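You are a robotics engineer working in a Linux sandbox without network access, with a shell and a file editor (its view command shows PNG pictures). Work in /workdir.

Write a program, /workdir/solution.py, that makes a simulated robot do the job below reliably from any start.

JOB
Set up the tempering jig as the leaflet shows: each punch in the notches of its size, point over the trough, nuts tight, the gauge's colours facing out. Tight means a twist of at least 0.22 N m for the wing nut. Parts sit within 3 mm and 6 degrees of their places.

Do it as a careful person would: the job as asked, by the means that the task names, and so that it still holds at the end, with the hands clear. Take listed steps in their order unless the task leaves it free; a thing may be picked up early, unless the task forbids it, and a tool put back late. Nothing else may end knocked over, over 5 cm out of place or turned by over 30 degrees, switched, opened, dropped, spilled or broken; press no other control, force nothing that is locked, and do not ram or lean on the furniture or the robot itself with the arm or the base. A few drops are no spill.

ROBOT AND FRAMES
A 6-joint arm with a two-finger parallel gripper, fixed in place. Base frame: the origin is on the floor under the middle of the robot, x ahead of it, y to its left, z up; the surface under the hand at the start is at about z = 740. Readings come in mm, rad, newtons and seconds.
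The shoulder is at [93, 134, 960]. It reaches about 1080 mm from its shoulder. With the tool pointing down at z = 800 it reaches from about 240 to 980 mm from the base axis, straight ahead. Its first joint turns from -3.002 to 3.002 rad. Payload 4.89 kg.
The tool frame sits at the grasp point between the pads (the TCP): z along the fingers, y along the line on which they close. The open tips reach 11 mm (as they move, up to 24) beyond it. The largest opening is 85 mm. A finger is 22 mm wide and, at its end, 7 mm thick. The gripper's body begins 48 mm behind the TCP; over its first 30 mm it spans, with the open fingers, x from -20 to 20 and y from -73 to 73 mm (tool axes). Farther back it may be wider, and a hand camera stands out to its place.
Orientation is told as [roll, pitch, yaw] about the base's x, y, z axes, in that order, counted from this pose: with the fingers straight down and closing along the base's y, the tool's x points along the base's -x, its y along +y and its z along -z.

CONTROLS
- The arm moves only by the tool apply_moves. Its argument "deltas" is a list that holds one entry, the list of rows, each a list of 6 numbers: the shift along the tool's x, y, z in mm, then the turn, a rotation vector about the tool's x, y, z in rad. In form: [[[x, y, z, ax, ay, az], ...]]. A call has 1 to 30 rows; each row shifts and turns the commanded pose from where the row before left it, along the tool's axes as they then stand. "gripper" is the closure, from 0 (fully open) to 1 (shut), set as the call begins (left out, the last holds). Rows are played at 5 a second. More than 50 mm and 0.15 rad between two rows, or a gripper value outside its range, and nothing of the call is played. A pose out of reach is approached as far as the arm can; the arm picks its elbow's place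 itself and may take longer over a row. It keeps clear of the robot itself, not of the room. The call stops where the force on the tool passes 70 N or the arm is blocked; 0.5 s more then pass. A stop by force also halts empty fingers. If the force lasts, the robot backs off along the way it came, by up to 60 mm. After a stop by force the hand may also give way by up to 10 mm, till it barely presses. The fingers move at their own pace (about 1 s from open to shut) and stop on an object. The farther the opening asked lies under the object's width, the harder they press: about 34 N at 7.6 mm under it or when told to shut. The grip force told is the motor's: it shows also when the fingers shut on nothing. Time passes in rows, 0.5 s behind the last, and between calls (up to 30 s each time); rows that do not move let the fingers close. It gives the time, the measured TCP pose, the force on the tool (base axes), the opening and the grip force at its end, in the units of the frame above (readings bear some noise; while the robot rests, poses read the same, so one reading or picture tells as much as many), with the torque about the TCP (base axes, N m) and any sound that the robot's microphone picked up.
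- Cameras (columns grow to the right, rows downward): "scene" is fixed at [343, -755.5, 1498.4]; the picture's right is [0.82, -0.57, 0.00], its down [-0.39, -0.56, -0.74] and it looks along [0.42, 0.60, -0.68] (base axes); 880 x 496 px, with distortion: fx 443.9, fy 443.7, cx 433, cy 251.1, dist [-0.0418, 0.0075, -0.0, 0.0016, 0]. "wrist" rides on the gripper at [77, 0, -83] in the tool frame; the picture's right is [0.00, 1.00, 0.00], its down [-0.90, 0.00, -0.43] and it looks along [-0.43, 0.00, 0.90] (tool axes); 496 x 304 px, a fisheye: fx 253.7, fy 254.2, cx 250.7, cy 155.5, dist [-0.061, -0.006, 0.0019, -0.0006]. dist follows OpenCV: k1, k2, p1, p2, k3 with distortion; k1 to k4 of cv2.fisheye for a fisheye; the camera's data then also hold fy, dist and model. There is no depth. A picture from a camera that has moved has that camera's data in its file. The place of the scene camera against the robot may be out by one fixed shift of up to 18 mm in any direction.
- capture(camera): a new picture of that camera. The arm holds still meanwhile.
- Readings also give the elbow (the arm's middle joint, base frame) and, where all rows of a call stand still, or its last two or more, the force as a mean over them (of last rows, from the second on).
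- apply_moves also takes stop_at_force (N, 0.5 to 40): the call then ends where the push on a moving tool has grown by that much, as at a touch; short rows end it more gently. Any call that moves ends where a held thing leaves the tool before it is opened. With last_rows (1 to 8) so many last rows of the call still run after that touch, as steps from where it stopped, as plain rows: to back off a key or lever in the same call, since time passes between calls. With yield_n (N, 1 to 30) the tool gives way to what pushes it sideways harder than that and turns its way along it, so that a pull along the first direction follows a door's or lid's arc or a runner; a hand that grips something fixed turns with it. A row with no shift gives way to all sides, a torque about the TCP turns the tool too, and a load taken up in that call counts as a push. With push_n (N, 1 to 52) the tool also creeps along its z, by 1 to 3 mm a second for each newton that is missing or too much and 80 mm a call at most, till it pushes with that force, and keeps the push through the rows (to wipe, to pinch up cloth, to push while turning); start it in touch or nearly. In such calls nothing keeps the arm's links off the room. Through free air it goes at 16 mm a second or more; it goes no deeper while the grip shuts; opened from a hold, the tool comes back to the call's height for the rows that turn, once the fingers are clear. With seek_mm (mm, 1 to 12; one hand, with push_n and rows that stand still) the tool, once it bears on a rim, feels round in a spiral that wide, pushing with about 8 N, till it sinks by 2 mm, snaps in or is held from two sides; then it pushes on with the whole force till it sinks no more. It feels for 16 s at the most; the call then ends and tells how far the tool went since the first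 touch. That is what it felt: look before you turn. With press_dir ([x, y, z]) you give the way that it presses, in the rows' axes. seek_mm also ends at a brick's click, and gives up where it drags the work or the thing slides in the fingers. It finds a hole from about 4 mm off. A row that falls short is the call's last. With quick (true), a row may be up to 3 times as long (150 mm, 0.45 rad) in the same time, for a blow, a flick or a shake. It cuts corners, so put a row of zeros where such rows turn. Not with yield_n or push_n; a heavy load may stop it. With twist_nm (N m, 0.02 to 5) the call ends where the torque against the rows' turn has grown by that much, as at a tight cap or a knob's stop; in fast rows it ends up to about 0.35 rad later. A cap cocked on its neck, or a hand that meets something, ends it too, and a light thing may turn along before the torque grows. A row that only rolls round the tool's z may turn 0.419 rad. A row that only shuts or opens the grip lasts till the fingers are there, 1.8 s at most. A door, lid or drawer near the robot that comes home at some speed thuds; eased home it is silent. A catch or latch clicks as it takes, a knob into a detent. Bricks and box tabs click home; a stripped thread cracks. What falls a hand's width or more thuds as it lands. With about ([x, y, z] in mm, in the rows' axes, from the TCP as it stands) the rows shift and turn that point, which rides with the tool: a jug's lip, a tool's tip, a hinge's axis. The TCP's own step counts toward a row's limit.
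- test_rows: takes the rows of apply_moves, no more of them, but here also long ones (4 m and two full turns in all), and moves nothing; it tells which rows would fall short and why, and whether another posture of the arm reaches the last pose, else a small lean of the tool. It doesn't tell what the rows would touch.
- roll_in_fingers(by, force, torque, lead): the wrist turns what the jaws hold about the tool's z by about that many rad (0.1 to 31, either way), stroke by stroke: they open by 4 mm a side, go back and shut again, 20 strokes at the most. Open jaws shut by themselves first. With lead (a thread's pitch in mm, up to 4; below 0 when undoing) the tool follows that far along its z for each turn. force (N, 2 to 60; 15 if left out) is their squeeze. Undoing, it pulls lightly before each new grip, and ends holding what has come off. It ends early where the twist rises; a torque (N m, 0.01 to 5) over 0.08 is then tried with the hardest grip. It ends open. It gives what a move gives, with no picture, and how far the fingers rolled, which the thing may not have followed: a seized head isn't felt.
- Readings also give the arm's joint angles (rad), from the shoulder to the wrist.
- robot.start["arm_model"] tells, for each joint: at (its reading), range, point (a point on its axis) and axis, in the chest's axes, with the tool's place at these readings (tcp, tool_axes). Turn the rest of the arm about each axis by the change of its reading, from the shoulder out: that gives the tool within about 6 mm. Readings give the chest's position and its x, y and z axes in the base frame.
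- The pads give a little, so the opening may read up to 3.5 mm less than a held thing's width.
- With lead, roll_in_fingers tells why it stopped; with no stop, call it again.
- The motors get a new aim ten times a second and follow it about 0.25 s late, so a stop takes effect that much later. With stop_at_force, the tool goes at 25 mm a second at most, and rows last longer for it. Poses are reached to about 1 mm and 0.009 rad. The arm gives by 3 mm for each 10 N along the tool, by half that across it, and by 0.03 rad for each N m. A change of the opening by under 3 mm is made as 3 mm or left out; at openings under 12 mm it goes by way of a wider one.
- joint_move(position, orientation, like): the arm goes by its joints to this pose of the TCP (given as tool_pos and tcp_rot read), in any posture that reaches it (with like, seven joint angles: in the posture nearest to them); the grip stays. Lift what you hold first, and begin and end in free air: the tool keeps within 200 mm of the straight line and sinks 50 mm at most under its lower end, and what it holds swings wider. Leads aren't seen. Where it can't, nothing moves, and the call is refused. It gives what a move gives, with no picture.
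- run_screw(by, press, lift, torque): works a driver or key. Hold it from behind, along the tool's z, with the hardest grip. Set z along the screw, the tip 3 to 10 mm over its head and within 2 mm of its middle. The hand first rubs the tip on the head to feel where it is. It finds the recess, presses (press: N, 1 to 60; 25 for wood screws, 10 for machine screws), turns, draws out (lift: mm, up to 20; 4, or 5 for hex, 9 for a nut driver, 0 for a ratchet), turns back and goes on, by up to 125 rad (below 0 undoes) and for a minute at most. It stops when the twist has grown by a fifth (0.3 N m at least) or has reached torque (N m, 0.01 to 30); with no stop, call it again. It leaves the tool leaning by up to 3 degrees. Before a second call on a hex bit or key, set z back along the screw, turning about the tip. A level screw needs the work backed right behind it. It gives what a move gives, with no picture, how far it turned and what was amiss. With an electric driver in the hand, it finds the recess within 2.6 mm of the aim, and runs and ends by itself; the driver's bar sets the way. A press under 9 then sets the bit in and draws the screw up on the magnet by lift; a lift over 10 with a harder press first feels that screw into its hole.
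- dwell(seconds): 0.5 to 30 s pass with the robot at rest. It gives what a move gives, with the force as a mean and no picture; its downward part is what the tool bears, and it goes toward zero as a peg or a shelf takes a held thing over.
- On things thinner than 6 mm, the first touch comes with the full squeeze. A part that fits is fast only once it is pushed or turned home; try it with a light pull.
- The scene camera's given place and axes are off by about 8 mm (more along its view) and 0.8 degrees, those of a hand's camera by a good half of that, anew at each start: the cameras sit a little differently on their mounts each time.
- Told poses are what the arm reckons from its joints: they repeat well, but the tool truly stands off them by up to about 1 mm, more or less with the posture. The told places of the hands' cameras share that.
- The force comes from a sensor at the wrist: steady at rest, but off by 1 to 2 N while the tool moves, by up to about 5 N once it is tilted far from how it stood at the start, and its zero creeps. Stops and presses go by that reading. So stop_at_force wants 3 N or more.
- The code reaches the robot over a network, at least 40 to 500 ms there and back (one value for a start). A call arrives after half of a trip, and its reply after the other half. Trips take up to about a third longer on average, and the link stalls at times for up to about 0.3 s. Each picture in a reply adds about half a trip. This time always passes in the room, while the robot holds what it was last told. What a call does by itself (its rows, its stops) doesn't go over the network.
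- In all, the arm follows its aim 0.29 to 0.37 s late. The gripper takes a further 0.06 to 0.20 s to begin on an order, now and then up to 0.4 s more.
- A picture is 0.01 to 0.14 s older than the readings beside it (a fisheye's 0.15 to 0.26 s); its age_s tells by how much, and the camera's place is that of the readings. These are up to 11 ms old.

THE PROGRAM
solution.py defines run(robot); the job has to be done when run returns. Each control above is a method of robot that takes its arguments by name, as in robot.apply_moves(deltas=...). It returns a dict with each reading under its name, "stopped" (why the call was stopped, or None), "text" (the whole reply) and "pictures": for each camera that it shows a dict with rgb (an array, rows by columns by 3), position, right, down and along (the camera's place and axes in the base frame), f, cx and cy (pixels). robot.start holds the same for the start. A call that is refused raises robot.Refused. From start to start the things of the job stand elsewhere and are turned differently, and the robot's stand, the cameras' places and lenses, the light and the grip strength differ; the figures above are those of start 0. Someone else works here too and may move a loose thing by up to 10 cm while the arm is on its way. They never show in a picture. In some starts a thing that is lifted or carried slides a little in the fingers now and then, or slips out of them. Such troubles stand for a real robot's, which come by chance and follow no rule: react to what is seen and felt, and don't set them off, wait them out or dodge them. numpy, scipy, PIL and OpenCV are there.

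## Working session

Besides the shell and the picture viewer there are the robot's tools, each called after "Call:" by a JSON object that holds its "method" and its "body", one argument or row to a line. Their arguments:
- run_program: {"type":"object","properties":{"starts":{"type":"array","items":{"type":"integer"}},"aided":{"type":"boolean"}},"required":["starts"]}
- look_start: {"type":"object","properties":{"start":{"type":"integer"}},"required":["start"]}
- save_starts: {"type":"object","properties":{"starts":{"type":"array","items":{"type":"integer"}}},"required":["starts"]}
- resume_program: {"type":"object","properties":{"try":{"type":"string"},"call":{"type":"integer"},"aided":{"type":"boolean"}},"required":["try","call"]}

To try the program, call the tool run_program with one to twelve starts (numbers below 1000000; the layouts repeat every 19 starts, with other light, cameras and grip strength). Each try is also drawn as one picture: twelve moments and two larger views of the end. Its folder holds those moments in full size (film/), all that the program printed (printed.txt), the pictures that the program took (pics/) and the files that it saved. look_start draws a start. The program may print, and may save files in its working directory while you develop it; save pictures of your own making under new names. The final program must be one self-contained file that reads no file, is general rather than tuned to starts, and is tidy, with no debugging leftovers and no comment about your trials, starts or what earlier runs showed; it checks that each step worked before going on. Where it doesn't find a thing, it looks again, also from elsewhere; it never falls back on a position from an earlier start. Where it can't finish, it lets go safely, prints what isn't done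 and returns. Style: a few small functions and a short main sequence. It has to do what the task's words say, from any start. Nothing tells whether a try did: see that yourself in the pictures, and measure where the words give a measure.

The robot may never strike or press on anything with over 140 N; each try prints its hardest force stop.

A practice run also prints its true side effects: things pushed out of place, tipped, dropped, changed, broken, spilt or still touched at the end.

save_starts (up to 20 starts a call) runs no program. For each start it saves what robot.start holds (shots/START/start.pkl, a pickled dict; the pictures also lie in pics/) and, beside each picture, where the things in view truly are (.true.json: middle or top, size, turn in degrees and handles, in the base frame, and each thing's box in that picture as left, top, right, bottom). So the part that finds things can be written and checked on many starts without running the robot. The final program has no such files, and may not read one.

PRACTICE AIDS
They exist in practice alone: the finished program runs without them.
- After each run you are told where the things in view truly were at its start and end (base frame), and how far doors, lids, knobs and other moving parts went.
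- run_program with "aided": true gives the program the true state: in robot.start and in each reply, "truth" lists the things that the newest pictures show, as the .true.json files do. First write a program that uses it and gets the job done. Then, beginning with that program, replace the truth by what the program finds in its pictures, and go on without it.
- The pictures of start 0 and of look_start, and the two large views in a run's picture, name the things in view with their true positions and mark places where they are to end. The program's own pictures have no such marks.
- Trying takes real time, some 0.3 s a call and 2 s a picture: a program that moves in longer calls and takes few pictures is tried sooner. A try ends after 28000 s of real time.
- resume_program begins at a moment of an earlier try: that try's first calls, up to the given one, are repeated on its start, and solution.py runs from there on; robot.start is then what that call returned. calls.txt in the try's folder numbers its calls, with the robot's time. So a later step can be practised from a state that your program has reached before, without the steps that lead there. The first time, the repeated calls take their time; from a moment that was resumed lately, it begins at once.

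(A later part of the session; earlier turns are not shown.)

```bash
cd /workdir && cat src/a_geometry.py src/b_arm.py src/c_shapes.py src/d_parts.py
```

```text
"""Sets up the tempering jig in the order of its leaflet.

Parts are found and measured by fitting edge models to wrist camera pictures. Lengths are in mm, angles in rad,
and a pose is a 4 x 4 matrix in the base frame.
"""
import contextlib
import copy
import functools
import itertools
from dataclasses import dataclass, field, replace

import cv2
import numpy as np
from scipy import ndimage
from scipy.sparse.csgraph import dijkstra
from scipy.spatial import ConvexHull, cKDTree
from scipy.spatial.transform import Rotation

PI = np.pi
X, Y, Z = np.eye(3)


class Trouble(Exception):
    """A step did not work."""


class Lost(Trouble):
    """A thing is not where it was thought to be, and has to be sought round a place."""

    def __init__(self, thing, place):
        super().__init__(f'the {thing.kind.name} was lost')
        self.thing, self.place = thing, place


# ---------------------------------------------------------------- geometry

def unit(v):
    return v / np.maximum(np.linalg.norm(v, axis=-1, keepdims=True), 1e-9)


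def wrap(angle):
    return (angle + PI) % (2 * PI) - PI


def frame(axes, origin):
    pose = np.eye(4)
    pose[:3, :3], pose[:3, 3] = axes, origin
    return pose


def shift(x=0.0, y=0.0, z=0.0):
    return frame(np.eye(3), (x, y, z))


def turn(vector):
    return frame(cv2.Rodrigues(np.asarray(vector, float))[0], 0)


def inverse(pose):
    return frame(pose[:3, :3].T, -pose[:3, :3].T @ pose[:3, 3])


def apply(pose, points):
    return points @ pose[:3, :3].T + pose[:3, 3]


def nudge(change):
    """The pose made of a shift and a rotation vector."""
    return frame(turn(change[3:])[:3, :3], change[:3])


def difference(start, end):
    """Shift and rotation vector from one pose to another, in the axes of the first."""
    step = inverse(start) @ end
    return np.r_[step[:3, 3], Rotation.from_matrix(step[:3, :3]).as_rotvec()]


def raised(pose, height):
    return shift(z=height) @ pose


def heading(vector):
    return np.arctan2(vector[1], vector[0])


def grid(area, cell):
    (x0, x1), (y0, y1) = area
    return np.stack(np.meshgrid(np.arange(x0, x1, cell), np.arange(y0, y1, cell), indexing='ij'), -1)


def swing(start, end):
    """The smallest rotation vector that takes one direction to another."""
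    axis = np.cross(start, end)
    return unit(axis) * np.arctan2(np.linalg.norm(axis), start @ end)


# ---------------------------------------------------------------- arm

DOWN = np.diag([-1.0, 1.0, -1.0, 1.0])
SHOULDER = np.array([60.0, 0.0, 960.0])
UPPER_ARM, FOREARM, WRIST_SIDE, WRIST_LINK, HAND_LENGTH = 425.0, 392.0, 134.0, 100.0, 242.0
ROLL_LIMIT = 2.9


def tool_pose(position, yaw, lean=(0, 0, 0)):
    return shift(*position) @ turn(lean) @ turn(yaw * Z) @ DOWN


def posture(pose):
    """Wrist roll, spare reach, and the places of elbow and wrist joints for a tool pose; None if out of reach."""
    along = pose[:3, 2]
    hand = pose[:3, 3] - HAND_LENGTH * along
    radius = np.hypot(*(hand - SHOULDER)[:2])
    if radius < 220:
        return None
    pan = heading(hand - SHOULDER) - np.arcsin(WRIST_SIDE / radius)
    ahead, side = np.array([np.cos(pan), np.sin(pan), 0]), np.array([-np.sin(pan), np.cos(pan), 0])
    link = unit(np.cross(along, side))
    wrist = hand - WRIST_LINK * link
    out, up = (wrist - SHOULDER) @ ahead, wrist[2] - SHOULDER[2]
    span = np.hypot(out, up)
    spare = min(UPPER_ARM + FOREARM - span, (out - 165) / 2)
    roll = np.arctan2(link @ pose[:3, 1], -link @ pose[:3, 0])
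    if spare < 3 or abs(roll) > ROLL_LIMIT or abs(along @ side) > 0.85:
        return None
    rise = np.arctan2(up, out) + np.arccos((span ** 2 + UPPER_ARM ** 2 - FOREARM ** 2) / (2 * span * UPPER_ARM))
    elbow = SHOULDER + 7 * side + UPPER_ARM * (np.cos(rise) * ahead + np.sin(rise) * Z)
    return dict(pan=pan, roll=roll, spare=spare, side=side, link=link, elbow=elbow, wrist=wrist, hand=hand)


def lean_and_yaw(pose):
    """The tool's lean from the vertical, and its yaw counted so that the wrist does not wind past its stop."""
    lean = swing(-Z, pose[:3, 2])
    yaw = heading((turn(-lean) @ pose @ DOWN)[:3, 0])
    hand = pose[:3, 3] - HAND_LENGTH * pose[:3, 2] - SHOULDER
    pan = heading(hand) - np.arcsin(min(1.0, WRIST_SIDE / np.hypot(*hand[:2])))
    link = np.cross(pose[:3, 2], [-np.sin(pan), np.cos(pan), 0])
    wound = pan - np.arctan2(link @ pose[:3, 1], -link @ pose[:3, 0])
    return lean, wound + wrap(yaw - wound)


def line(start, end, step=45.0):
    """Poses on the straight way from one tool pose to another, without the first."""
    (lean0, yaw0), (lean1, yaw1) = lean_and_yaw(start), lean_and_yaw(end)
    way = end[:3, 3] - start[:3, 3]
    count = int(max(np.linalg.norm(way) / step, (abs(yaw1 - yaw0) + np.linalg.norm(lean1 - lean0)) / 0.14)) + 1
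    return [tool_pose(start[:3, 3] + f * way, yaw0 + f * (yaw1 - yaw0), lean0 + f * (lean1 - lean0))
            for f in np.arange(1, count + 1) / count]


class Arm:
    """Moves the tool, and keeps the newest readings and the pose that the arm aims at."""

    def __init__(self, robot):
        self.robot = robot
        self.note(robot.start)
        self.aim = self.pose

    def note(self, reply):
        self.reply = reply
        self.pose = frame(Rotation.from_euler('xyz', reply['tcp_rot']).as_matrix(), reply['tool_pos']) @ DOWN
        self.width = reply['gripper_width']

    def play(self, rows, opening=None, **options):
        """Plays rows of tool steps; tells whether they all ran."""
        if opening is not None:
            options['gripper'] = float(np.clip(1 - opening / 85, 0, 1))
        rows = [[float(value) for value in row] for row in rows]
        for first in range(0, len(rows), 30):
            self.note(self.robot.apply_moves(deltas=[rows[first:first + 30]], **options))
            self.aim = functools.reduce(np.matmul, map(nudge, np.array(rows[first:first + 30])), self.aim)
            error = difference(self.aim, self.pose)
            astray = self.reply['stopped'] or np.abs(error / (4, 4, 4, 0.05, 0.05, 0.05)).max() > 1
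            self.aim = self.pose if astray else self.aim @ nudge(error / 4)
            if astray:
                return False
        return True

    def follow(self, poses, step=45.0, rest=1, **options):
        """Goes through the poses on straight lines."""
        way = [self.aim]
        for pose in poses:
            way += line(way[-1], pose, step) + [pose]
        rows = [difference(a, b) for a, b in zip(way, way[1:-1])]
        return self.play(rows + [np.zeros(6)] * rest, **options)

    def grip(self, opening):
        self.play([np.zeros(6)], opening)
        self.play([np.zeros(6)])


# ---------------------------------------------------------------- shapes

def ring(radius, z, sides=20, x=0.0, y=0.0):
    angles = (np.arange(sides) + 0.5) * 2 * PI / sides
    return np.c_[x + radius * np.cos(angles), y + radius * np.sin(angles), np.full(sides, float(z))]


def rectangle(xs, ys, z):
    return np.array([(xs[i], ys[j], z) for i, j in ((0, 0), (1, 0), (1, 1), (0, 1))], float)


def box(xs, ys, zs):
    return np.array([rectangle(xs, ys, z) for z in zs])


def lathe(profile, sides=20, x=0.0, y=0.0):
    return np.array([ring(radius, z, sides, x, y) for radius, z in profile])


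def prism(outline, half_width):
    return np.array([[(x, y, z) for x, z in outline] for y in (-half_width, half_width)], float)


def span(half, middle=0.0):
    return middle - half, middle + half


def faces_and_edges(solid):
    """Planes of a convex stack of rings, and its edges as two ends and the normals of the two faces that meet."""
    nxt, middle = np.roll(solid, -1, 1), solid.mean((0, 1))
    sides = unit(np.cross(nxt[1:] - solid[:-1], solid[1:] - nxt[:-1]))
    sides *= np.sign(((solid[:-1] - middle) * sides).sum(2, keepdims=True))
    caps = [unit(np.cross(solid[k], nxt[k]).sum(0)) for k in (0, -1)]
    caps = [cap * np.sign(cap @ (solid[k, 0] - middle)) for cap, k in zip(caps, (0, -1))]
    normals = np.concatenate([0 * sides[:1] + caps[0], sides, 0 * sides[:1] + caps[1]])
    around = np.stack([solid, nxt, normals[:-1], normals[1:]], 2)
    along = np.stack([solid[:-1], solid[1:], sides, np.roll(sides, 1, 1)], 2)
    planes, points = np.r_[sides.reshape(-1, 3), caps], np.r_[solid[:-1].reshape(-1, 3), solid[[0, -1], 0]]
    return np.c_[planes, (planes * points).sum(1)], np.r_[around.reshape(-1, 4, 3), along.reshape(-1, 4, 3)]


class Shape:
    """Convex solids with points along their edges. Rims are outlines of holes, each with its face's normal."""

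    def __init__(self, solids, rims=(), step=2.5):
        self.solids = solids
        self.corners = np.concatenate([solid.reshape(-1, 3) for solid in solids])
        self.middle = (self.corners.min(0) + self.corners.max(0)) / 2
        self.radius = np.linalg.norm(self.corners - self.middle, axis=1).max()
        planes, edges = zip(*map(faces_and_edges, solids))
        self.planes, self.first = np.concatenate(planes), np.cumsum([0] + [len(p) for p in planes[:-1]])
        rims = [np.stack([rim, np.roll(rim, -1, 0), 0 * rim + normal, 0 * rim - normal], 1) for rim, normal in rims]
        edges = np.concatenate(list(edges) + rims)
        counts = np.maximum(1, np.round(np.linalg.norm(edges[:, 1] - edges[:, 0], axis=1) / step)).astype(int)
        start, end, left, right = np.repeat(edges, counts, 0).transpose(1, 0, 2)
        points = start + np.concatenate([(np.arange(n) + 0.5) / n for n in counts])[:, None] * (end - start)
        across = 0.3 * (left - right)
        seam = (self.holds(points + across) | self.holds(points - across)) & (abs((left * right).sum(1)) < 0.3)
        keep = ~seam | self.holds(points + 0.3 * (left + right))
        self.points, self.tangents, self.left, self.right = points[keep], unit(end - start)[keep], left[keep], right[keep]
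        self.sharp = (self.left * self.right).sum(1) < 0.8

    def cloud(self):
        """Points on the edges and throughout the body."""
        lattice = np.mgrid[tuple(slice(low + 1, high, max(7, self.radius / 22))
                                 for low, high in zip(self.corners.min(0), self.corners.max(0)))].reshape(3, -1).T
        return np.r_[self.points, self.corners, lattice[self.depth(lattice) > (-4 if self.radius > 200 else 0)]]

    def depth(self, points):
        """How far points lie inside the shape; below zero outside."""
        return -np.maximum.reduceat(points @ self.planes[:, :3].T - self.planes[:, 3], self.first, 1).min(1)

    def holds(self, points):
        return self.depth(points) > 0

    def hides(self, points, eye):
        slope = unit(eye - points) @ self.planes[:, :3].T
        cut = (self.planes[:, 3] - 0.25 - points @ self.planes[:, :3].T) / np.where(abs(slope) < 1e-9, 1e-9, slope)
        enter = np.maximum.reduceat(np.where(slope <= -1e-9, cut, -1e9), self.first, 1)
        leave = np.minimum.reduceat(np.where(slope > -1e-9, cut, 1e9), self.first, 1)
        return ((enter < leave) & (leave > 0)).any(1)

    def facing(self, eye):
        """Indices of the points on outlines and creases that face the eye, and which of them are on outlines."""
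        left, right = (((eye - self.points) * normals).sum(1) > 0 for normals in (self.left, self.right))
        index = np.flatnonzero((left != right) | (left & right & self.sharp))
        return index, (left != right)[index]


@functools.lru_cache(None)
def hand_boxes(opening):
    """Middles and half sizes of boxes in tool axes: four round the body and camera, then five round each finger."""
    side, tip = opening / 2, tip_length(opening)
    limits = [((-20, 20), (-50, 50), (-82, -48)), ((-40, 40), (-42, 42), (-205, -78)),
              ((38, 102), (-20, 20), (-137, -78)), ((-57, -35), (-20, 20), (-137, -83))]
    for sign in (-1, 1):
        limits += [(xs, sorted(sign * np.array(ys)), zs) for xs, ys, zs in (
            ((-11, 11), (side, side + 7.5), (tip - 39, tip)),
            ((-7.5, 7.5), (side + 7, side + 12), (tip - 39, tip - 9)),
            ((-19.5, 19.5), (side + 1, side + 15), (-60, tip - 37)),
            ((-14, 14), (side + 12, side + 33), (-60, tip - 41)),
            ((-14, 14), (30, 62 + 0.13 * opening), (-82, tip - 60)))]
    limits = np.array(limits, float)
    return limits.mean(2), np.diff(limits)[..., 0] / 2


def tip_length(opening):
    """How far the finger tips reach past the TCP."""
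    return np.sqrt(57.15 ** 2 - (opening / 2 - 4.9) ** 2) - 33.2


def box_corners(middles, halves):
    return middles[:, None] + halves[:, None] * np.array(list(itertools.product((-1, 1), repeat=3)))


# ---------------------------------------------------------------- the jig and its parts
# The jig's origin lies on the table under the plate's middle, x towards its back wall.

TABLE, PLATE = 740.0, 10.0
STUD_X, STUD_Y, STUD_TOP, PIN_X, PIN_Y, PIN_TOP, POST_TOP = 30.0, 135.0, 89.0, 71.8, 131.0, 75.0, 54.3
TROUGH_X, STEEL_X, COPPER_X, GAUGE_X, WALL_X = -42.0, 13.0, 57.0, -87.0, 87.8
COMB_TOP, PUNCH_TOP, BAR_LEVEL = 45.0, 53.0, 53.7
PUNCHES = {'small punch': (16, 120, 95), 'medium punch': (19, 125, 57), 'large punch': (22, 130, 19)}


def jig_shape():
    solids = [box(span(99.2), span(149.3), (0, PLATE)), box((WALL_X, WALL_X + 3.9), span(114.2), (PLATE, 50.3))]
    pockets = ((TROUGH_X, 28.0, 110.8, 12.0, 15.3, 3.2), (STEEL_X, 5.9, 115.3, 11.5, 26.0, 4.0),
               (COPPER_X, 10.4, 115.3, 11.5, 34.1, 4.1), (GAUGE_X, 6.7, 60.6, 7.9, 19.4, 3.6))
    for side in (-1, 1):
        for x, half, end, leg, top, wall in pockets:
            solids.append(box(span(half + wall, x), (side * end, side * (end + wall)), (PLATE, top)))
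            solids += [box((x + s * half, x + s * (half + wall)), (side * (end - leg), side * end), (PLATE, top))
                       for s in (-1, 1)]
        solids += [lathe([(3.9, PLATE), (3.9, STUD_TOP - 1.2), (2.9, STUD_TOP + 0.3)], 14, STUD_X, side * STUD_Y),
                   lathe([(7.7, PLATE), (7.7, POST_TOP)], 14, PIN_X, side * PIN_Y),
                   lathe([(3.4, POST_TOP), (3.4, PIN_TOP - 4), (1.9, PIN_TOP)], 12, PIN_X, side * PIN_Y)]
    return Shape(solids, step=4)


def comb_shape(width, height):
    notches = sorted((side * place, size) for size, _, place in PUNCHES.values() for side in (-1, 1))
    solids, start = [], [(-115, height), (-115, 0)]
    for place, size in notches:
        left, right = span(size / 2 + 0.85, place)
        solids.append(prism(start + [(left, 0), (left, height - 4.3), (left - 1.6, height)], width / 2))
        solids.append(box((left, right), span(width / 2), (0, height - size + PUNCH_TOP - COMB_TOP)))
        start = [(right + 1.6, height), (right, height - 4.3), (right, 0)]
    return Shape(solids + [prism(start + [(115, 0), (115, height)], width / 2)], step=3.5)


def punch_shape(size, length):
    """The origin is the middle of the axis, and the point lies towards x."""
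    radius, end, neck = size / 2, length / 2, 0.26 * length
    shank = lathe([(0.7 * radius, -end), (1.082 * radius, 11 - end), (1.082 * radius, neck - 8.7), (radius, neck)], 8)
    point = lathe([(0.98 * radius, neck), (0.69 * radius, (neck + end) / 2), (0.5, end)], 10)
    return Shape([shank[..., [2, 0, 1]], point[..., [2, 0, 1]]], [(shank[-1][:, [2, 0, 1]], X)], 3)


def trough_shape():
    walls = [box(span(110), span(1.5, side * 25.5), (0, 16.5)) for side in (-1, 1)]
    ends = [box(span(1.5, side * 108.5), span(24), (0, 16.5)) for side in (-1, 1)]
    return Shape(walls + ends + [box(span(107), span(24), (0, 2))], step=4)


def tube_shape(radius, height):
    return Shape([lathe([(radius, 0), (radius, height)], 24)], [(ring(4.0, height, 12), Z), (ring(4.0, 0, 12), -Z)], 2)


def bar_shape():
    return Shape([box(span(150), span(11), (0, 7)), box(span(24.3), span(5.3), (7, 21))],
                 [(ring(4.6, 7, 12, side * STUD_Y), Z) for side in (-1, 1)], 3.5)


def cover_shape():
    holes = [(ring(3.85, 12, 12, side * PIN_Y), Z) for side in (-1, 1)] + [(ring(3.1, 32, 12), Z)]
    return Shape([box(span(145), span(20), (0, 12)), lathe([(9.7, 12), (9.7, 32)])], holes, 3.5)


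def nut_shape():
    """The bore lies along z and the wings along x."""
    wing = np.array([(7, 1.8), (11.5, 4), (19.3, 14.5), (19.3, 22), (13, 22), (7, 12.8)])
    return Shape([lathe([(8.5, 0), (8.5, 12.5)], 16)] + [prism(wing * (side, 1), 1.75) for side in (-1, 1)],
                 [(ring(4.1, 12.5, 12), Z), (ring(4.1, 0, 12), -Z)], 1.5)


def thermometer_shape():
    """The origin is the middle of the dial's face, and the stem lies towards z."""
    return Shape([lathe([(22, 0), (22, 10.8), (8, 13.5)], 28), lathe([(6.5, 13), (6.5, 17.8)], 12),
                  lathe([(2.75, 17.8), (2.75, 54.3), (1.0, 58)], 10)], step=2)


def leaflet_shape():
    sheet = prism([(-85, 0), (44, 264), (46, 263), (-82.7, 0)], 210)
    return Shape([solid[..., [1, 0, 2]] for solid in (sheet, box((-82, 85), span(210), (0, 2)))], step=8)


GREY, RED, YELLOW, PALE = range(4)
UPRIGHT, LEANING, ON_SIDE, STEM_DOWN, UPSIDE_DOWN = (angle * X for angle in (0, 0.85, PI / 2, 2.0, PI))


@dataclass(eq=False)
class Kind:
    """A sort of thing. A rest is a usual way to lie on the table: a turn, how many yaws look alike (0 for all), and
    the height at which its outline shows best. Tumbles are the turns that a fall may add to these. Stops are groups
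    of turns in which it can be set down; from a tilted one it drops upright."""
    name: str
    count: int
    shape: Shape
    tint: int
    rests: list
    tumbles: tuple = ()
    stops: tuple = ((UPRIGHT,),)

    @property
    def family(self):
        """Punches are counted together, since their sizes are told apart only from near."""
        return 'punch' if self.name in PUNCHES else self.name

    @property
    def stage(self):
        """Fixtures are sought first, then the parts from long to small."""
        return 0 if self in FIXTURES else 1 + (self.shape.radius < 100) + (self.shape.radius < 40)

    def resting(self, tip, x, y, yaw, table):
        pose = turn(yaw * Z) @ turn(tip)
        return shift(x, y, table - apply(pose, self.shape.corners)[:, 2].min()) @ pose


JIG = Kind('jig', 1, jig_shape(), GREY, [(UPRIGHT, 1, 8)])
LEAFLET = Kind('leaflet', 1, leaflet_shape(), GREY, [(UPRIGHT, 1, 8)])
RACK = Kind('rack', 1, Shape([box(span(128.5), span(40.4), (0, 39))], step=4), PALE, [(UPRIGHT, 2, 40)])
PICKETS = Kind('pickets', 1, Shape([box(span(110), span(14), (39, 212))], step=6), GREY, [])
BLOCK = Kind('block', 1, Shape([box(span(30.2), span(30.2), (0, 45.4))]), PALE, [(UPRIGHT, 4, 40)])
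FIXTURES = [LEAFLET, RACK, BLOCK]
KINDS = {kind.name: kind for kind in (
    Kind('trough', 1, trough_shape(), GREY, [(UPRIGHT, 2, 8)]),
    Kind('cover', 1, cover_shape(), PALE, [(UPRIGHT, 2, 8)]),
    Kind('bar', 1, bar_shape(), RED, [(UPRIGHT, 2, 8)]),
    Kind('copper comb', 1, comb_shape(20, 19), RED, [(UPRIGHT, 2, 8)], (ON_SIDE,)),
    Kind('brick', 1, Shape([box(span(115), span(10), (0, 16))], step=3.5), GREY, [(UPRIGHT, 2, 8)], (ON_SIDE,),
         ((UPRIGHT,), (0.72 * X,))),
    Kind('steel comb', 1, comb_shape(11, 35), GREY, [(UPRIGHT, 2, 24)], (ON_SIDE,)),
    Kind('gauge', 1, Shape([box(span(60), span(6), (0, 27.5))]), GREY, [(UPRIGHT, 2, 24)], (ON_SIDE,)),
    *(Kind(name, 6, punch_shape(size, length), GREY, [(UPRIGHT, 1, 8)]) for name, (size, length, _) in PUNCHES.items()),
    Kind('thermometer', 1, thermometer_shape(), GREY,
         [(UPRIGHT, 0, 8), (LEANING, 1, 24), (ON_SIDE, 1, 24), (STEM_DOWN, 1, 24)], (),
         ((UPRIGHT,), (ON_SIDE,), (STEM_DOWN,))),
    Kind('nut', 2, nut_shape(), GREY, [(UPRIGHT, 2, 8), (ON_SIDE, 1, 8)], (),
         ((-0.35 * X, 0.35 * X, -0.5 * X, 0.5 * X), (ON_SIDE,))),
    Kind('sleeve', 2, tube_shape(9, 43), GREY, [(UPRIGHT, 0, 40)], (ON_SIDE,)),
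    Kind('collar', 2, tube_shape(11.5, 9), YELLOW, [(UPRIGHT, 0, 8)], (ON_SIDE,)))}
NUT, GAUGE, THERMOMETER = KINDS['nut'], KINDS['gauge'], KINDS['thermometer']


@dataclass(eq=False)
class Thing:
    kind: Kind
    pose: np.ndarray
    merit: float = 0.0
    placed: bool = False

    @property
    def model(self):
        return self.kind.shape, self.pose

    @property
    def middle(self):
        return apply(self.pose, self.kind.shape.middle)
```

```bash
cd /workdir && cat src/e_camera.py src/f_finding.py
```

```text
# ---------------------------------------------------------------- camera and edge fitting

ON_TABLE = (8, 8, 0.05, 1e-4, 1e-4, 0.3)
COARSE = (7, 5, 3, 2, 2)
FINE = (4, 3, 2, 2, 2)


@dataclass
class Camera:
    """What is learnt about the wrist camera: a correction of its told place, and the colour it gives the table."""
    mount: np.ndarray = field(default_factory=lambda: np.zeros(6))
    wood: np.ndarray = None


class Picture:
    """A wrist camera picture, with a mask of the pixels that may be used."""

    def __init__(self, shot, tool, opening, camera):
        left, _, right = np.linalg.svd(np.array([shot['right'], shot['down'], shot['along']], float).T)
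        self.told = frame(left @ right, shot['position'])
        self.tool, self.opening, self.camera = tool, opening, camera
        self.scale, self.centre = np.array([shot['f'], shot['fy']]), np.array([shot['cx'], shot['cy']])
        self.lens = np.r_[shot['dist'][::-1], 1]
        self.rgb = shot['rgb']
        self.tones = cv2.GaussianBlur(np.sqrt(self.rgb.astype(np.float32) / 255), (0, 0), 0.6)
        self.usable = self.clear_of_hand()
        self.cache = {}

    @property
    def pose(self):
        return self.told @ nudge(self.camera.mount)

    def project(self, points):
        pose = self.pose
        local = (points - pose[:3, 3]) @ pose[:3, :3]
        off = np.hypot(local[..., 0], local[..., 1])
        angle = np.minimum(np.arctan2(off, local[..., 2]), 1.5)
        stretch = angle * np.polyval(self.lens, angle ** 2) / np.maximum(off, 1e-9)
        return local[..., :2] * stretch[..., None] * self.scale + self.centre

    def clear_of_hand(self):
        usable = np.zeros(self.rgb.shape[:2], np.uint8)
        cv2.circle(usable, tuple(int(c) for c in self.centre), int(0.95 * self.scale[0]), 1, -1)
        usable[:3] = usable[-16:] = usable[:, :3] = usable[:, -3:] = 0
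        middles, halves = hand_boxes(self.opening)
        for corners in box_corners(middles[4:], halves[4:] + 1.0):
            outline = cv2.convexHull(self.project(apply(self.tool, corners)).astype(np.int32))
            cv2.fillConvexPoly(usable, outline, 0)
        return usable

    def silhouette(self, shape, pose):
        mask = np.zeros_like(self.usable)
        for solid in shape.solids:
            edges = [np.linspace(solid, np.roll(solid, 1, axis), 2 + int(shape.radius / 40)) for axis in (0, 1)]
            pixels = self.project(apply(pose, np.reshape(edges, (-1, 3))))
            cv2.fillConvexPoly(mask, cv2.convexHull(np.round(pixels).astype(np.int32)), 1)
        return mask

    def without(self, things):
        """The same picture with the things masked out."""
        rest = copy.copy(self)
        for thing in things:
            if self.shows(self.project(apply(thing.pose, thing.kind.shape.points[::9]))).any():
                rest.usable = rest.usable & ~cv2.dilate(self.silhouette(*thing.model), np.ones((3, 3)))
        return rest

    def sample(self, image, pixels, blend=cv2.INTER_LINEAR):
        pixels = np.atleast_3d(pixels.T).T.astype(np.float32) if pixels.ndim == 2 else pixels.astype(np.float32)
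        return cv2.remap(image, pixels[..., 0], pixels[..., 1], blend)

    def shows(self, pixels):
        u, v = np.moveaxis(np.round(pixels).astype(int), -1, 0)
        return self.usable[np.clip(v, 0, self.usable.shape[0] - 1), np.clip(u, 0, self.usable.shape[1] - 1)] > 0


def unhidden(points, eye, others):
    """Which points no other (shape, pose) hides from the eye."""
    free, sight = np.ones(len(points), bool), unit(points - eye)
    for shape, pose in others:
        offset = apply(pose, shape.middle) - eye
        near = free & (offset @ offset - (sight @ offset) ** 2 < shape.radius ** 2)
        if near.any():
            back = inverse(pose)
            free[near] = ~shape.hides(apply(back, points[near]), apply(back, eye))
    return free


def visible_edges(picture, shape, pose, others):
    """Indices of a shape's edge points that the picture shows, and which of them are on outlines."""
    eye = picture.pose[:3, 3]
    index, outline = shape.facing(apply(inverse(pose), eye))
    points = apply(pose, shape.points[index])
    keep = picture.shows(picture.project(points))
    keep[keep] = unhidden(points[keep], eye, [(shape, pose), *others])
    return index[keep], outline[keep]


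def common_slide(slopes, across, slide):
    """The offsets across the edges that belong to the one shift in the picture with most edge strength."""
    offsets = grid((span(slide), span(slide)), 1.0).reshape(-1, 2) @ across[::2].T
    columns = np.clip(np.round(2 * offsets).astype(int) + slopes.shape[1] // 2, 0, slopes.shape[1] - 1)
    best = slopes[::2][np.arange(offsets.shape[1]), columns].sum(1).argmax()
    return across @ grid((span(slide), span(slide)), 1.0).reshape(-1, 2)[best]


def match_edges(picture, shape, pose, index, reach, slide=0):
    """Seeks a picture edge across each model edge, within reach of a common slide (both in pixels). Gives the points,
    their pixels per mm, offsets and strengths."""
    points, tangents = apply(pose, shape.points[index]), shape.tangents[index] @ pose[:3, :3].T
    sideways = unit(np.cross(points - picture.pose[:3, 3], tangents))
    pixels, ahead, aside = picture.project(np.stack([points, points + 0.5 * tangents, points + sideways]))
    along = unit(ahead - pixels)
    across = along @ np.array([[0.0, 1.0], [-1.0, 0.0]])
    steps = np.arange(-reach - slide - 1, reach + slide + 1.01, 0.5)
    scan = pixels[:, None] + steps[:, None] * across[:, None]
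    profile = sum(picture.sample(picture.tones, scan + k * along[:, None], cv2.INTER_CUBIC) for k in (-1.2, 0, 1.2)) / 3
    slope = np.linalg.norm(profile[:, 2:] - profile[:, :-2], axis=2)
    merit = np.sqrt(np.minimum(slope[:, 1:-1], 0.08)) * picture.shows(scan[:, 2:-2])
    expected = common_slide(merit, across, slide)[:, None] if slide else 0
    merit *= (slope[:, 1:-1] >= slope[:, 2:]) & (slope[:, 1:-1] > slope[:, :-2]) & (abs(steps[2:-2] - expected) < reach)
    best, rows = (merit * np.exp(-2 * ((steps[2:-2] - expected) / reach) ** 2)).argmax(1), np.arange(len(points))
    before, top, after = slope[rows, best], slope[rows, best + 1], slope[rows, best + 2]
    offsets = steps[best + 2] + 0.25 * np.clip((before - after) / np.minimum(before - 2 * top + after, -1e-6), -2, 2)
    strength = np.clip((top - 0.012) / 0.03, 0, 1) * (merit.max(1) > 0)
    return points, sideways * ((aside - pixels) * across).sum(1, keepdims=True), offsets, strength


def motion_rows(points, gains, pose):
    """How far edge points move in the picture for a shift and a turn in the axes of a pose."""
    return np.c_[gains @ pose[:3, :3], np.cross(points - pose[:3, 3], gains) @ pose[:3, :3]]


def robust_step(rows, offsets, strength, reach, spread, moved):
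    """A least squares step that discounts stray matches and keeps the whole change within the prior spread."""
    step, prior = np.zeros(len(spread)), 1 / np.square(spread)
    for _ in range(6):
        weights = strength / (1 + (4 * (rows @ step - offsets) / reach) ** 2) / reach ** 2
        step = np.linalg.solve(rows.T @ (rows * weights[:, None]) + np.diag(prior),
                               rows.T @ (weights * offsets) - prior * moved)
    return step


def fit(shape, pose, pictures, spread=ON_TABLE, reaches=FINE, others=(), axes=None):
    """Moves a shape onto its edges in the pictures. Gives its pose and the share of its outline that is there."""
    axes = np.eye(3) if axes is None else axes
    moved = np.zeros(6)
    for count, reach in enumerate(reaches):
        if count % 2 == 0:
            seen = [(picture, *visible_edges(picture, shape, pose, others)) for picture in pictures]
            seen = [view for view in seen if len(view[1])]
        if sum(len(index) for _, index, _ in seen) < 10:
            return pose, 0.0
        matches = [match_edges(picture, shape, pose, index, reach) for picture, index, _ in seen]
        points, gains, offsets, strength = map(np.concatenate, zip(*matches))
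        pivot = frame(axes, apply(pose, shape.middle))
        rows = motion_rows(points, gains, pivot)
        step = robust_step(rows, offsets, strength, reach, spread, moved)
        moved = moved + step
        pose = pivot @ nudge(step) @ inverse(pivot) @ pose
    sway = (np.linalg.solve(rows.T @ rows + np.diag(1 / np.square(spread)), rows.T).T * rows).sum(1)
    weights = np.where(np.concatenate([outline for _, _, outline in seen]), 1.0, 0.3) * (sway + sway.mean())
    return pose, np.average(strength * np.exp(-(rows @ step - offsets) ** 2), weights=weights)


def calibrate(shape, pose, pictures, others=()):
    """Fits the camera's mount along with a fixed shape seen from all round. Gives the shape's pose."""
    mount, moved = pictures[0].camera.mount, np.zeros(12)
    spread = np.array([8, 8, 8, 0.015, 0.015, 0.015, 10, 10, 2, 0.002, 0.002, 0.05])
    for reach, slide in ((3, 18), (3, 10), (3, 6), (3, 0), (3, 0), (2, 0), (2, 0)):
        blocks = []
        for picture in pictures:
            index, _ = visible_edges(picture, shape, pose, others)
            points, gains, offsets, strength = match_edges(picture, shape, pose, index, reach, slide)
            blocks.append((np.c_[-motion_rows(points, gains, picture.pose), motion_rows(points, gains, pose)],
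                           offsets, strength))
        step = robust_step(*map(np.concatenate, zip(*blocks)), reach + slide / 2, spread, moved)
        moved += step
        mount += step[:6]
        pose = pose @ nudge(step[6:])
    return pose


def contours(picture):
    """Per pixel, the steepest change in any colour, as a vector that is about one long on the crest of an edge."""
    slopes = np.stack([cv2.Sobel(picture.tones, -1, *order) / 4 for order in ((1, 0), (0, 1))], -1)
    steepest = np.take_along_axis(slopes, np.linalg.norm(slopes, axis=3).argmax(2)[..., None, None], 2)[:, :, 0]
    return steepest / (ndimage.maximum_filter(np.linalg.norm(steepest, axis=2), 5)[..., None] + 0.03)


def track_slide(shape, held, before, after):
    """Compares two pictures of a held shape. Gives the motion along the pads that lays the first one's contours onto
    the second one's, as a pose in tool axes, and how much better that matches than no motion."""
    first, second = contours(before), contours(after) * after.usable[..., None]
    edges = apply(held, shape.points[visible_edges(before, shape, before.tool @ held, ())[0]])
    inside = cv2.dilate(before.silhouette(shape, before.tool @ held), np.ones((3, 3))) & before.usable & after.usable
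    pixels = np.argwhere(inside & (np.linalg.norm(first, axis=2) > 0.45))[:, ::-1]
    if len(pixels) < 30 or len(edges) < 10:
        return np.eye(4), 0.0
    marks = first[pixels[:, 1], pixels[:, 0]]
    chosen = np.concatenate([np.flatnonzero(group)[::1 + group.sum() // 200]
                             for group in (abs(unit(marks)[:, 1]) > 0.5, abs(unit(marks)[:, 1]) <= 0.5)])
    pixels, marks = pixels[chosen], marks[chosen]
    points = edges[cKDTree(before.project(apply(before.tool, edges))).query(pixels)[1]]
    pivot = shift(z=tip_length(before.opening) - 5)

    def motion(slide):
        return pivot @ nudge(np.array([slide[0], 0, slide[1], 0, slide[2], 0])) @ inverse(pivot)

    def match(slides):
        places = before.project(np.array([apply(before.tool @ motion(slide), points) for slide in slides]))
        found = after.sample(second, pixels + places - before.project(apply(before.tool, points)))
        return np.mean((found * marks).sum(2) ** 2, 1) - 2e-5 * np.square(slides / (1, 1, 0.02)).sum(1)

    steps = np.array([1.0, 1.5, 1.5 / max(shape.radius, 30)])
    slides = np.mgrid[-10:11, -2:8, -7:8].reshape(3, -1).T * steps
    for _ in range(3):
        steps /= 2
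        slides = slides[np.argsort(-match(slides))[:12], None] + np.mgrid[-1:2, -1:2, -1:2].reshape(3, -1).T * steps
        slides = slides.reshape(-1, 3)
    scores = match(slides)
    return motion(slides[scores.argmax()]), scores.max() / match(np.zeros((1, 3)))[0]


# ---------------------------------------------------------------- finding things

AREA, CELL = ((180, 1140), (-900, 640)), 2.0
WOBBLES = {NUT: (8, 8, 0.3, 0.3, 0.03, 0.3), THERMOMETER: (8, 8, 3, 0.15, 0.15, 0.3)}


def ramp(values, low, high):
    return np.clip((values - low) / (high - low), 0, 1)


def colours(picture):
    """Per pixel, lightness, warmth and greenness on a log scale."""
    red, green, blue = cv2.split(np.log(cv2.GaussianBlur(picture.rgb.astype(np.float32), (0, 0), 0.8) + 6))
    return np.dstack([(red + green + blue) / 3, red - blue, green - (red + blue) / 2])


def commonest_wood(pictures):
    pixels = np.concatenate([colours(picture)[::4, ::4][picture.usable[::4, ::4] > 0] for picture in pictures])
    pixels = pixels[pixels[:, 0] > np.median(pixels[:, 0]) - 0.3]
    return np.median(pixels[pixels[:, 1] > np.percentile(pixels[:, 1], 75) - 0.12], 0)


def tints(picture):
    """Per pixel, how much it is grey, red, yellow or pale wood, judged against the table round it."""
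    if 'tints' not in picture.cache:
        colour, wood, usable = colours(picture), picture.camera.wood, picture.clear_of_hand()[::4, ::4]
        small = cv2.GaussianBlur(colour, (0, 0), 1.2)[::4, ::4]
        weight = usable * np.exp(-np.square((small - wood) / (0.9, 0.12, 0.05)).sum(2))
        for _ in range(4):
            total = cv2.GaussianBlur(np.dstack([small, 1 + 0 * weight]) * weight[..., None], (0, 0), 8)
            local = (total[..., :3] + 1e-3 * wood) / (total[..., 3:] + 1e-3)
            local = np.clip(local, wood - (2, 0.07, 0.03), wood + (2, 0.1, 0.03))
            change = small - local
            change[..., 0] = np.maximum(change[..., 0], -0.3 * change[..., 0])
            weight = usable * np.exp(-np.square(change / (0.2, 0.12, 0.04)).sum(2))
        light, warm, leaf = cv2.split(colour - cv2.resize(local, colour.shape[1::-1]).astype(np.float32))
        grey = ramp(-warm, 0.1, 0.25)
        picture.cache['tints'] = np.dstack([
            grey, ramp(warm, 0.1, 0.3) * ramp(-leaf, 0.01, 0.06),
            np.maximum(ramp(leaf, 0.04, 0.1), ramp(light, 0.25, 0.5) * grey),
            ramp(light, 0.12, 0.3) * ramp(leaf, -0.06, -0.03)]).astype(np.float32)
    return picture.cache['tints']


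def tint_map(pictures, area, height):
    """The pictures' tints laid onto a level plane and blended; near views count most."""
    places = grid(area, CELL)
    points = np.dstack([places, np.full(places.shape[:2], height)])
    total, weights = 0, 1e-4
    for picture in pictures:
        pixels = picture.project(points)
        weight = picture.shows(pixels) * (200 / np.linalg.norm(points - picture.pose[:3, 3], axis=2)) ** 6
        total, weights = total + picture.sample(tints(picture), pixels) * weight[..., None], weights + weight
    return (total / weights[..., None]).astype(np.float32)


class Table:
    """The table's height, and its outline round the largest stretch of bare wood."""

    def __init__(self, pictures, height):
        self.height = height
        labels, _ = ndimage.label(ndimage.binary_opening(tint_map(pictures, AREA, height)[..., GREY] < 0.25, iterations=4))
        self.outline = ConvexHull(grid(AREA, CELL)[labels == 1 + np.bincount(labels.ravel())[1:].argmax()]).equations

    def narrow(self, centre, radius):
        """Leaves only the part of the table round a centre."""
        outward = ring(1, 0, 16)[:, :2]
        self.outline = np.r_[self.outline, np.c_[outward, -radius - outward @ centre[:2]]]

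    def bears(self, points, margin=0.0):
        return (points[..., :2] @ self.outline[:, :2].T + self.outline[:, 2]).max(-1) < -margin


def footprint(kind, pose):
    """A filter that answers to the kind's footprint with bare table round it."""
    solids = [apply(pose, solid.reshape(-1, 3))[:, :2] / CELL for solid in kind.shape.solids]
    half = np.ceil(np.max([abs(solid).max(0) for solid in solids], 0)).astype(int) + 6
    inside = np.zeros(4 * (2 * half + 1), np.uint8)
    for solid in solids:
        cv2.fillConvexPoly(inside, cv2.convexHull(np.round(4 * (solid + half) + 1.5).astype(np.int32)[:, ::-1]), 1)
    apart = cv2.distanceTransform(1 - inside, cv2.DIST_L2, 3) * CELL / 4
    border = (apart > 2) & (apart < 10)
    weights = (inside / inside.sum() - 0.8 * border / border.sum()).astype(np.float32)
    return cv2.resize(weights, None, fx=0.25, fy=0.25, interpolation=cv2.INTER_AREA) * 16


def guesses(kind, maps, area, table):
    """Poses at which the kind's footprint matches the tint maps best."""
    found, on_table = [], table.bears(grid(area, CELL), 10)
    for rest, alike, level in kind.rests:
        tint = maps[level][..., kind.tint] * (on_table | (kind in FIXTURES))
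        count = int(np.clip(PI * kind.shape.radius / 3, 24, 120) / alike) if alike else 1
        yaws = np.arange(count) * 2 * PI / max(alike, 1) / count
        best, index = np.full(tint.shape, -1.0, np.float32), np.zeros(tint.shape, np.uint8)
        for number, yaw in enumerate(yaws):
            match = cv2.filter2D(tint, -1, footprint(kind, kind.resting(rest, 0, 0, yaw, 0)))
            index[match > best] = number
            best = np.maximum(best, match)
        peaks = np.argwhere((best == ndimage.maximum_filter(best, 9)) & (best > 0.2) & on_table)
        turns = 1 if alike != 1 else 12 if kind.name == 'thermometer' else 2
        for i, j in sorted(peaks, key=lambda peak: -best[tuple(peak)])[:8 if turns > 2 else 20]:
            found += [kind.resting(rest, area[0][0] + i * CELL, area[1][0] + j * CELL,
                                   yaws[index[i, j]] + 2 * PI * k / turns, table.height) for k in range(turns)]
    return found


def nearest_views(pictures, kind, pose, count=4):
    """The pictures that show a thing best."""
    points = apply(pose, kind.shape.points[::7])
    worth = [np.mean(picture.shows(picture.project(points)) / np.linalg.norm(points - picture.pose[:3, 3], axis=1) ** 2)
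             for picture in pictures]
    return [pictures[i] for i in np.argsort(worth)[::-1][:count] if worth[i] > 0.3 * max(worth)]


def tint_contrast(kind, pose, pictures):
    """How much more the kind's tint shows on a thing than just outside it."""
    inner, outer = [], []
    for picture in pictures:
        mask, tint = picture.silhouette(kind.shape, pose), tints(picture)[..., kind.tint]
        border = cv2.dilate(mask, np.ones((9, 9))) - cv2.dilate(mask, np.ones((3, 3)))
        inner.append(tint[mask & picture.usable > 0])
        outer.append(tint[border & picture.usable > 0])
    inner, outer = np.concatenate(inner), np.concatenate(outer)
    return inner.mean() - 0.7 * outer.mean() if len(inner) and len(outer) else 0.0


def judge(kind, pose, pictures, floor, reaches=COARSE):
    """Fits a kind to the pictures from a first guess and rates the result."""
    views = nearest_views(pictures, kind, pose)
    points = apply(pose, kind.shape.points[::7])
    if sum(view.shows(view.project(points)).mean() for view in views) < 0.3 * min(len(pictures), 3):
        return Thing(kind, pose)
    spread = WOBBLES.get(kind, ON_TABLE) if len(views) > 1 else ON_TABLE
    pose, support = fit(kind.shape, pose, views, spread, reaches, (), turn(heading(pose[:3, 2]) * Z)[:3, :3])
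    afloat = apply(pose, kind.shape.corners)[:, 2].min() - floor
    return Thing(kind, pose, support * np.sqrt(max(tint_contrast(kind, pose, views), 0)) * np.exp(-(afloat / 7) ** 2))


def polish(thing, pictures, floor):
    """Fits again from guesses shifted along the thing, for as long as that helps."""
    while True:
        best = max((judge(thing.kind, thing.pose @ shift(share * thing.kind.shape.radius), pictures, floor)
                    for share in (-0.15, -0.07, 0, 0.07, 0.15)), key=lambda other: other.merit)
        if best.merit < thing.merit + 0.02:
            return thing
        thing = best


def overlaps(first, second):
    if np.linalg.norm(first.middle - second.middle) > first.kind.shape.radius + second.kind.shape.radius:
        return False
    for a, b in ((first, second), (second, first)):
        points = np.r_[a.kind.shape.points[::3], [a.kind.shape.middle]]
        if np.mean(b.kind.shape.depth(apply(inverse(b.pose) @ a.pose, points)) > -1.5) > 0.12:
            return True
    return False


def find(wanted, pictures, area, table, known, least=0.25):
    """Finds up to the wanted number of each kind in an area of the table, apart from the things that are known."""
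    found = []
    for stage in sorted({kind.stage for kind in wanted}):
        kinds, tried = [kind for kind in wanted if kind.stage == stage], []
        views = [picture.without(known + found) for picture in pictures]
        maps = {level: tint_map(views, area, table.height + level) for level in {r[2] for k in kinds for r in k.rests}}
        for kind in kinds:
            first = sorted((judge(kind, pose, views, table.height) for pose in guesses(kind, maps, area, table)),
                           key=lambda thing: -thing.merit)
            tried += [polish(thing, views, table.height) for thing in first[:4]] + first[4:]
        for thing in sorted(tried, key=lambda thing: -thing.merit):
            room = wanted[thing.kind] > sum(other.kind.family == thing.kind.family for other in found)
            if thing.merit > least and room and not any(overlaps(thing, other) for other in known + found):
                found += [thing] + [Thing(PICKETS, thing.pose, 1.0)] * (thing.kind is RACK)
    return found


def leftovers(pictures, table, known):
    """Places on the table where something shows that is none of the known things, the most marked first."""
    places = grid(AREA, CELL)
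    tint = tint_map([picture.without(known) for picture in pictures], AREA, table.height + 10).max(2)
    marked = ndimage.gaussian_filter(tint * table.bears(places, 20), 5)
    peaks = (marked == ndimage.maximum_filter(marked, 41)) & (marked > 0.2)
    return [np.r_[place, table.height + 10] for place in places[peaks][np.argsort(-marked[peaks])]]


def colourfulness(pose, side, pictures):
    """How much the colour changes along one long face of the gauge."""
    points = apply(pose, np.insert(grid((span(50), (8, 21)), 2.0), 1, 6 * side, 2))
    changes = [0.0]
    for picture in pictures:
        pixels = picture.project(points)
        if side * unit(picture.pose[:3, 3] - pose[:3, 3]) @ pose[:3, 1] > 0.3 and picture.shows(pixels).mean() > 0.7:
            hues = picture.sample(colours(picture), pixels)[picture.shows(pixels).all(1), :, 1:]
            changes.append(np.linalg.norm(hues.mean(1).std(0)))
    return max(changes)


def find_jig(pictures):
    """Finds the jig before the camera's mount is known, and corrects the mount roughly."""
    mount, tried = pictures[0].camera.mount, []
    for pose in guesses(JIG, {8: tint_map(pictures, AREA, TABLE + 8)}, AREA, Table(pictures, TABLE))[:6]:
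        views = nearest_views(pictures, JIG, pose, 8)
        mount[:] = 0
        pose = calibrate(JIG.shape, pose, views)
        tried.append((judge(JIG, pose, views, pose[2, 3], FINE), mount.copy()))
    if not tried or max(jig.merit for jig, _ in tried) < 0.25:
        raise Trouble('the jig is not in sight')
    jig, mount[:] = max(tried, key=lambda attempt: attempt[0].merit)
    return jig
```

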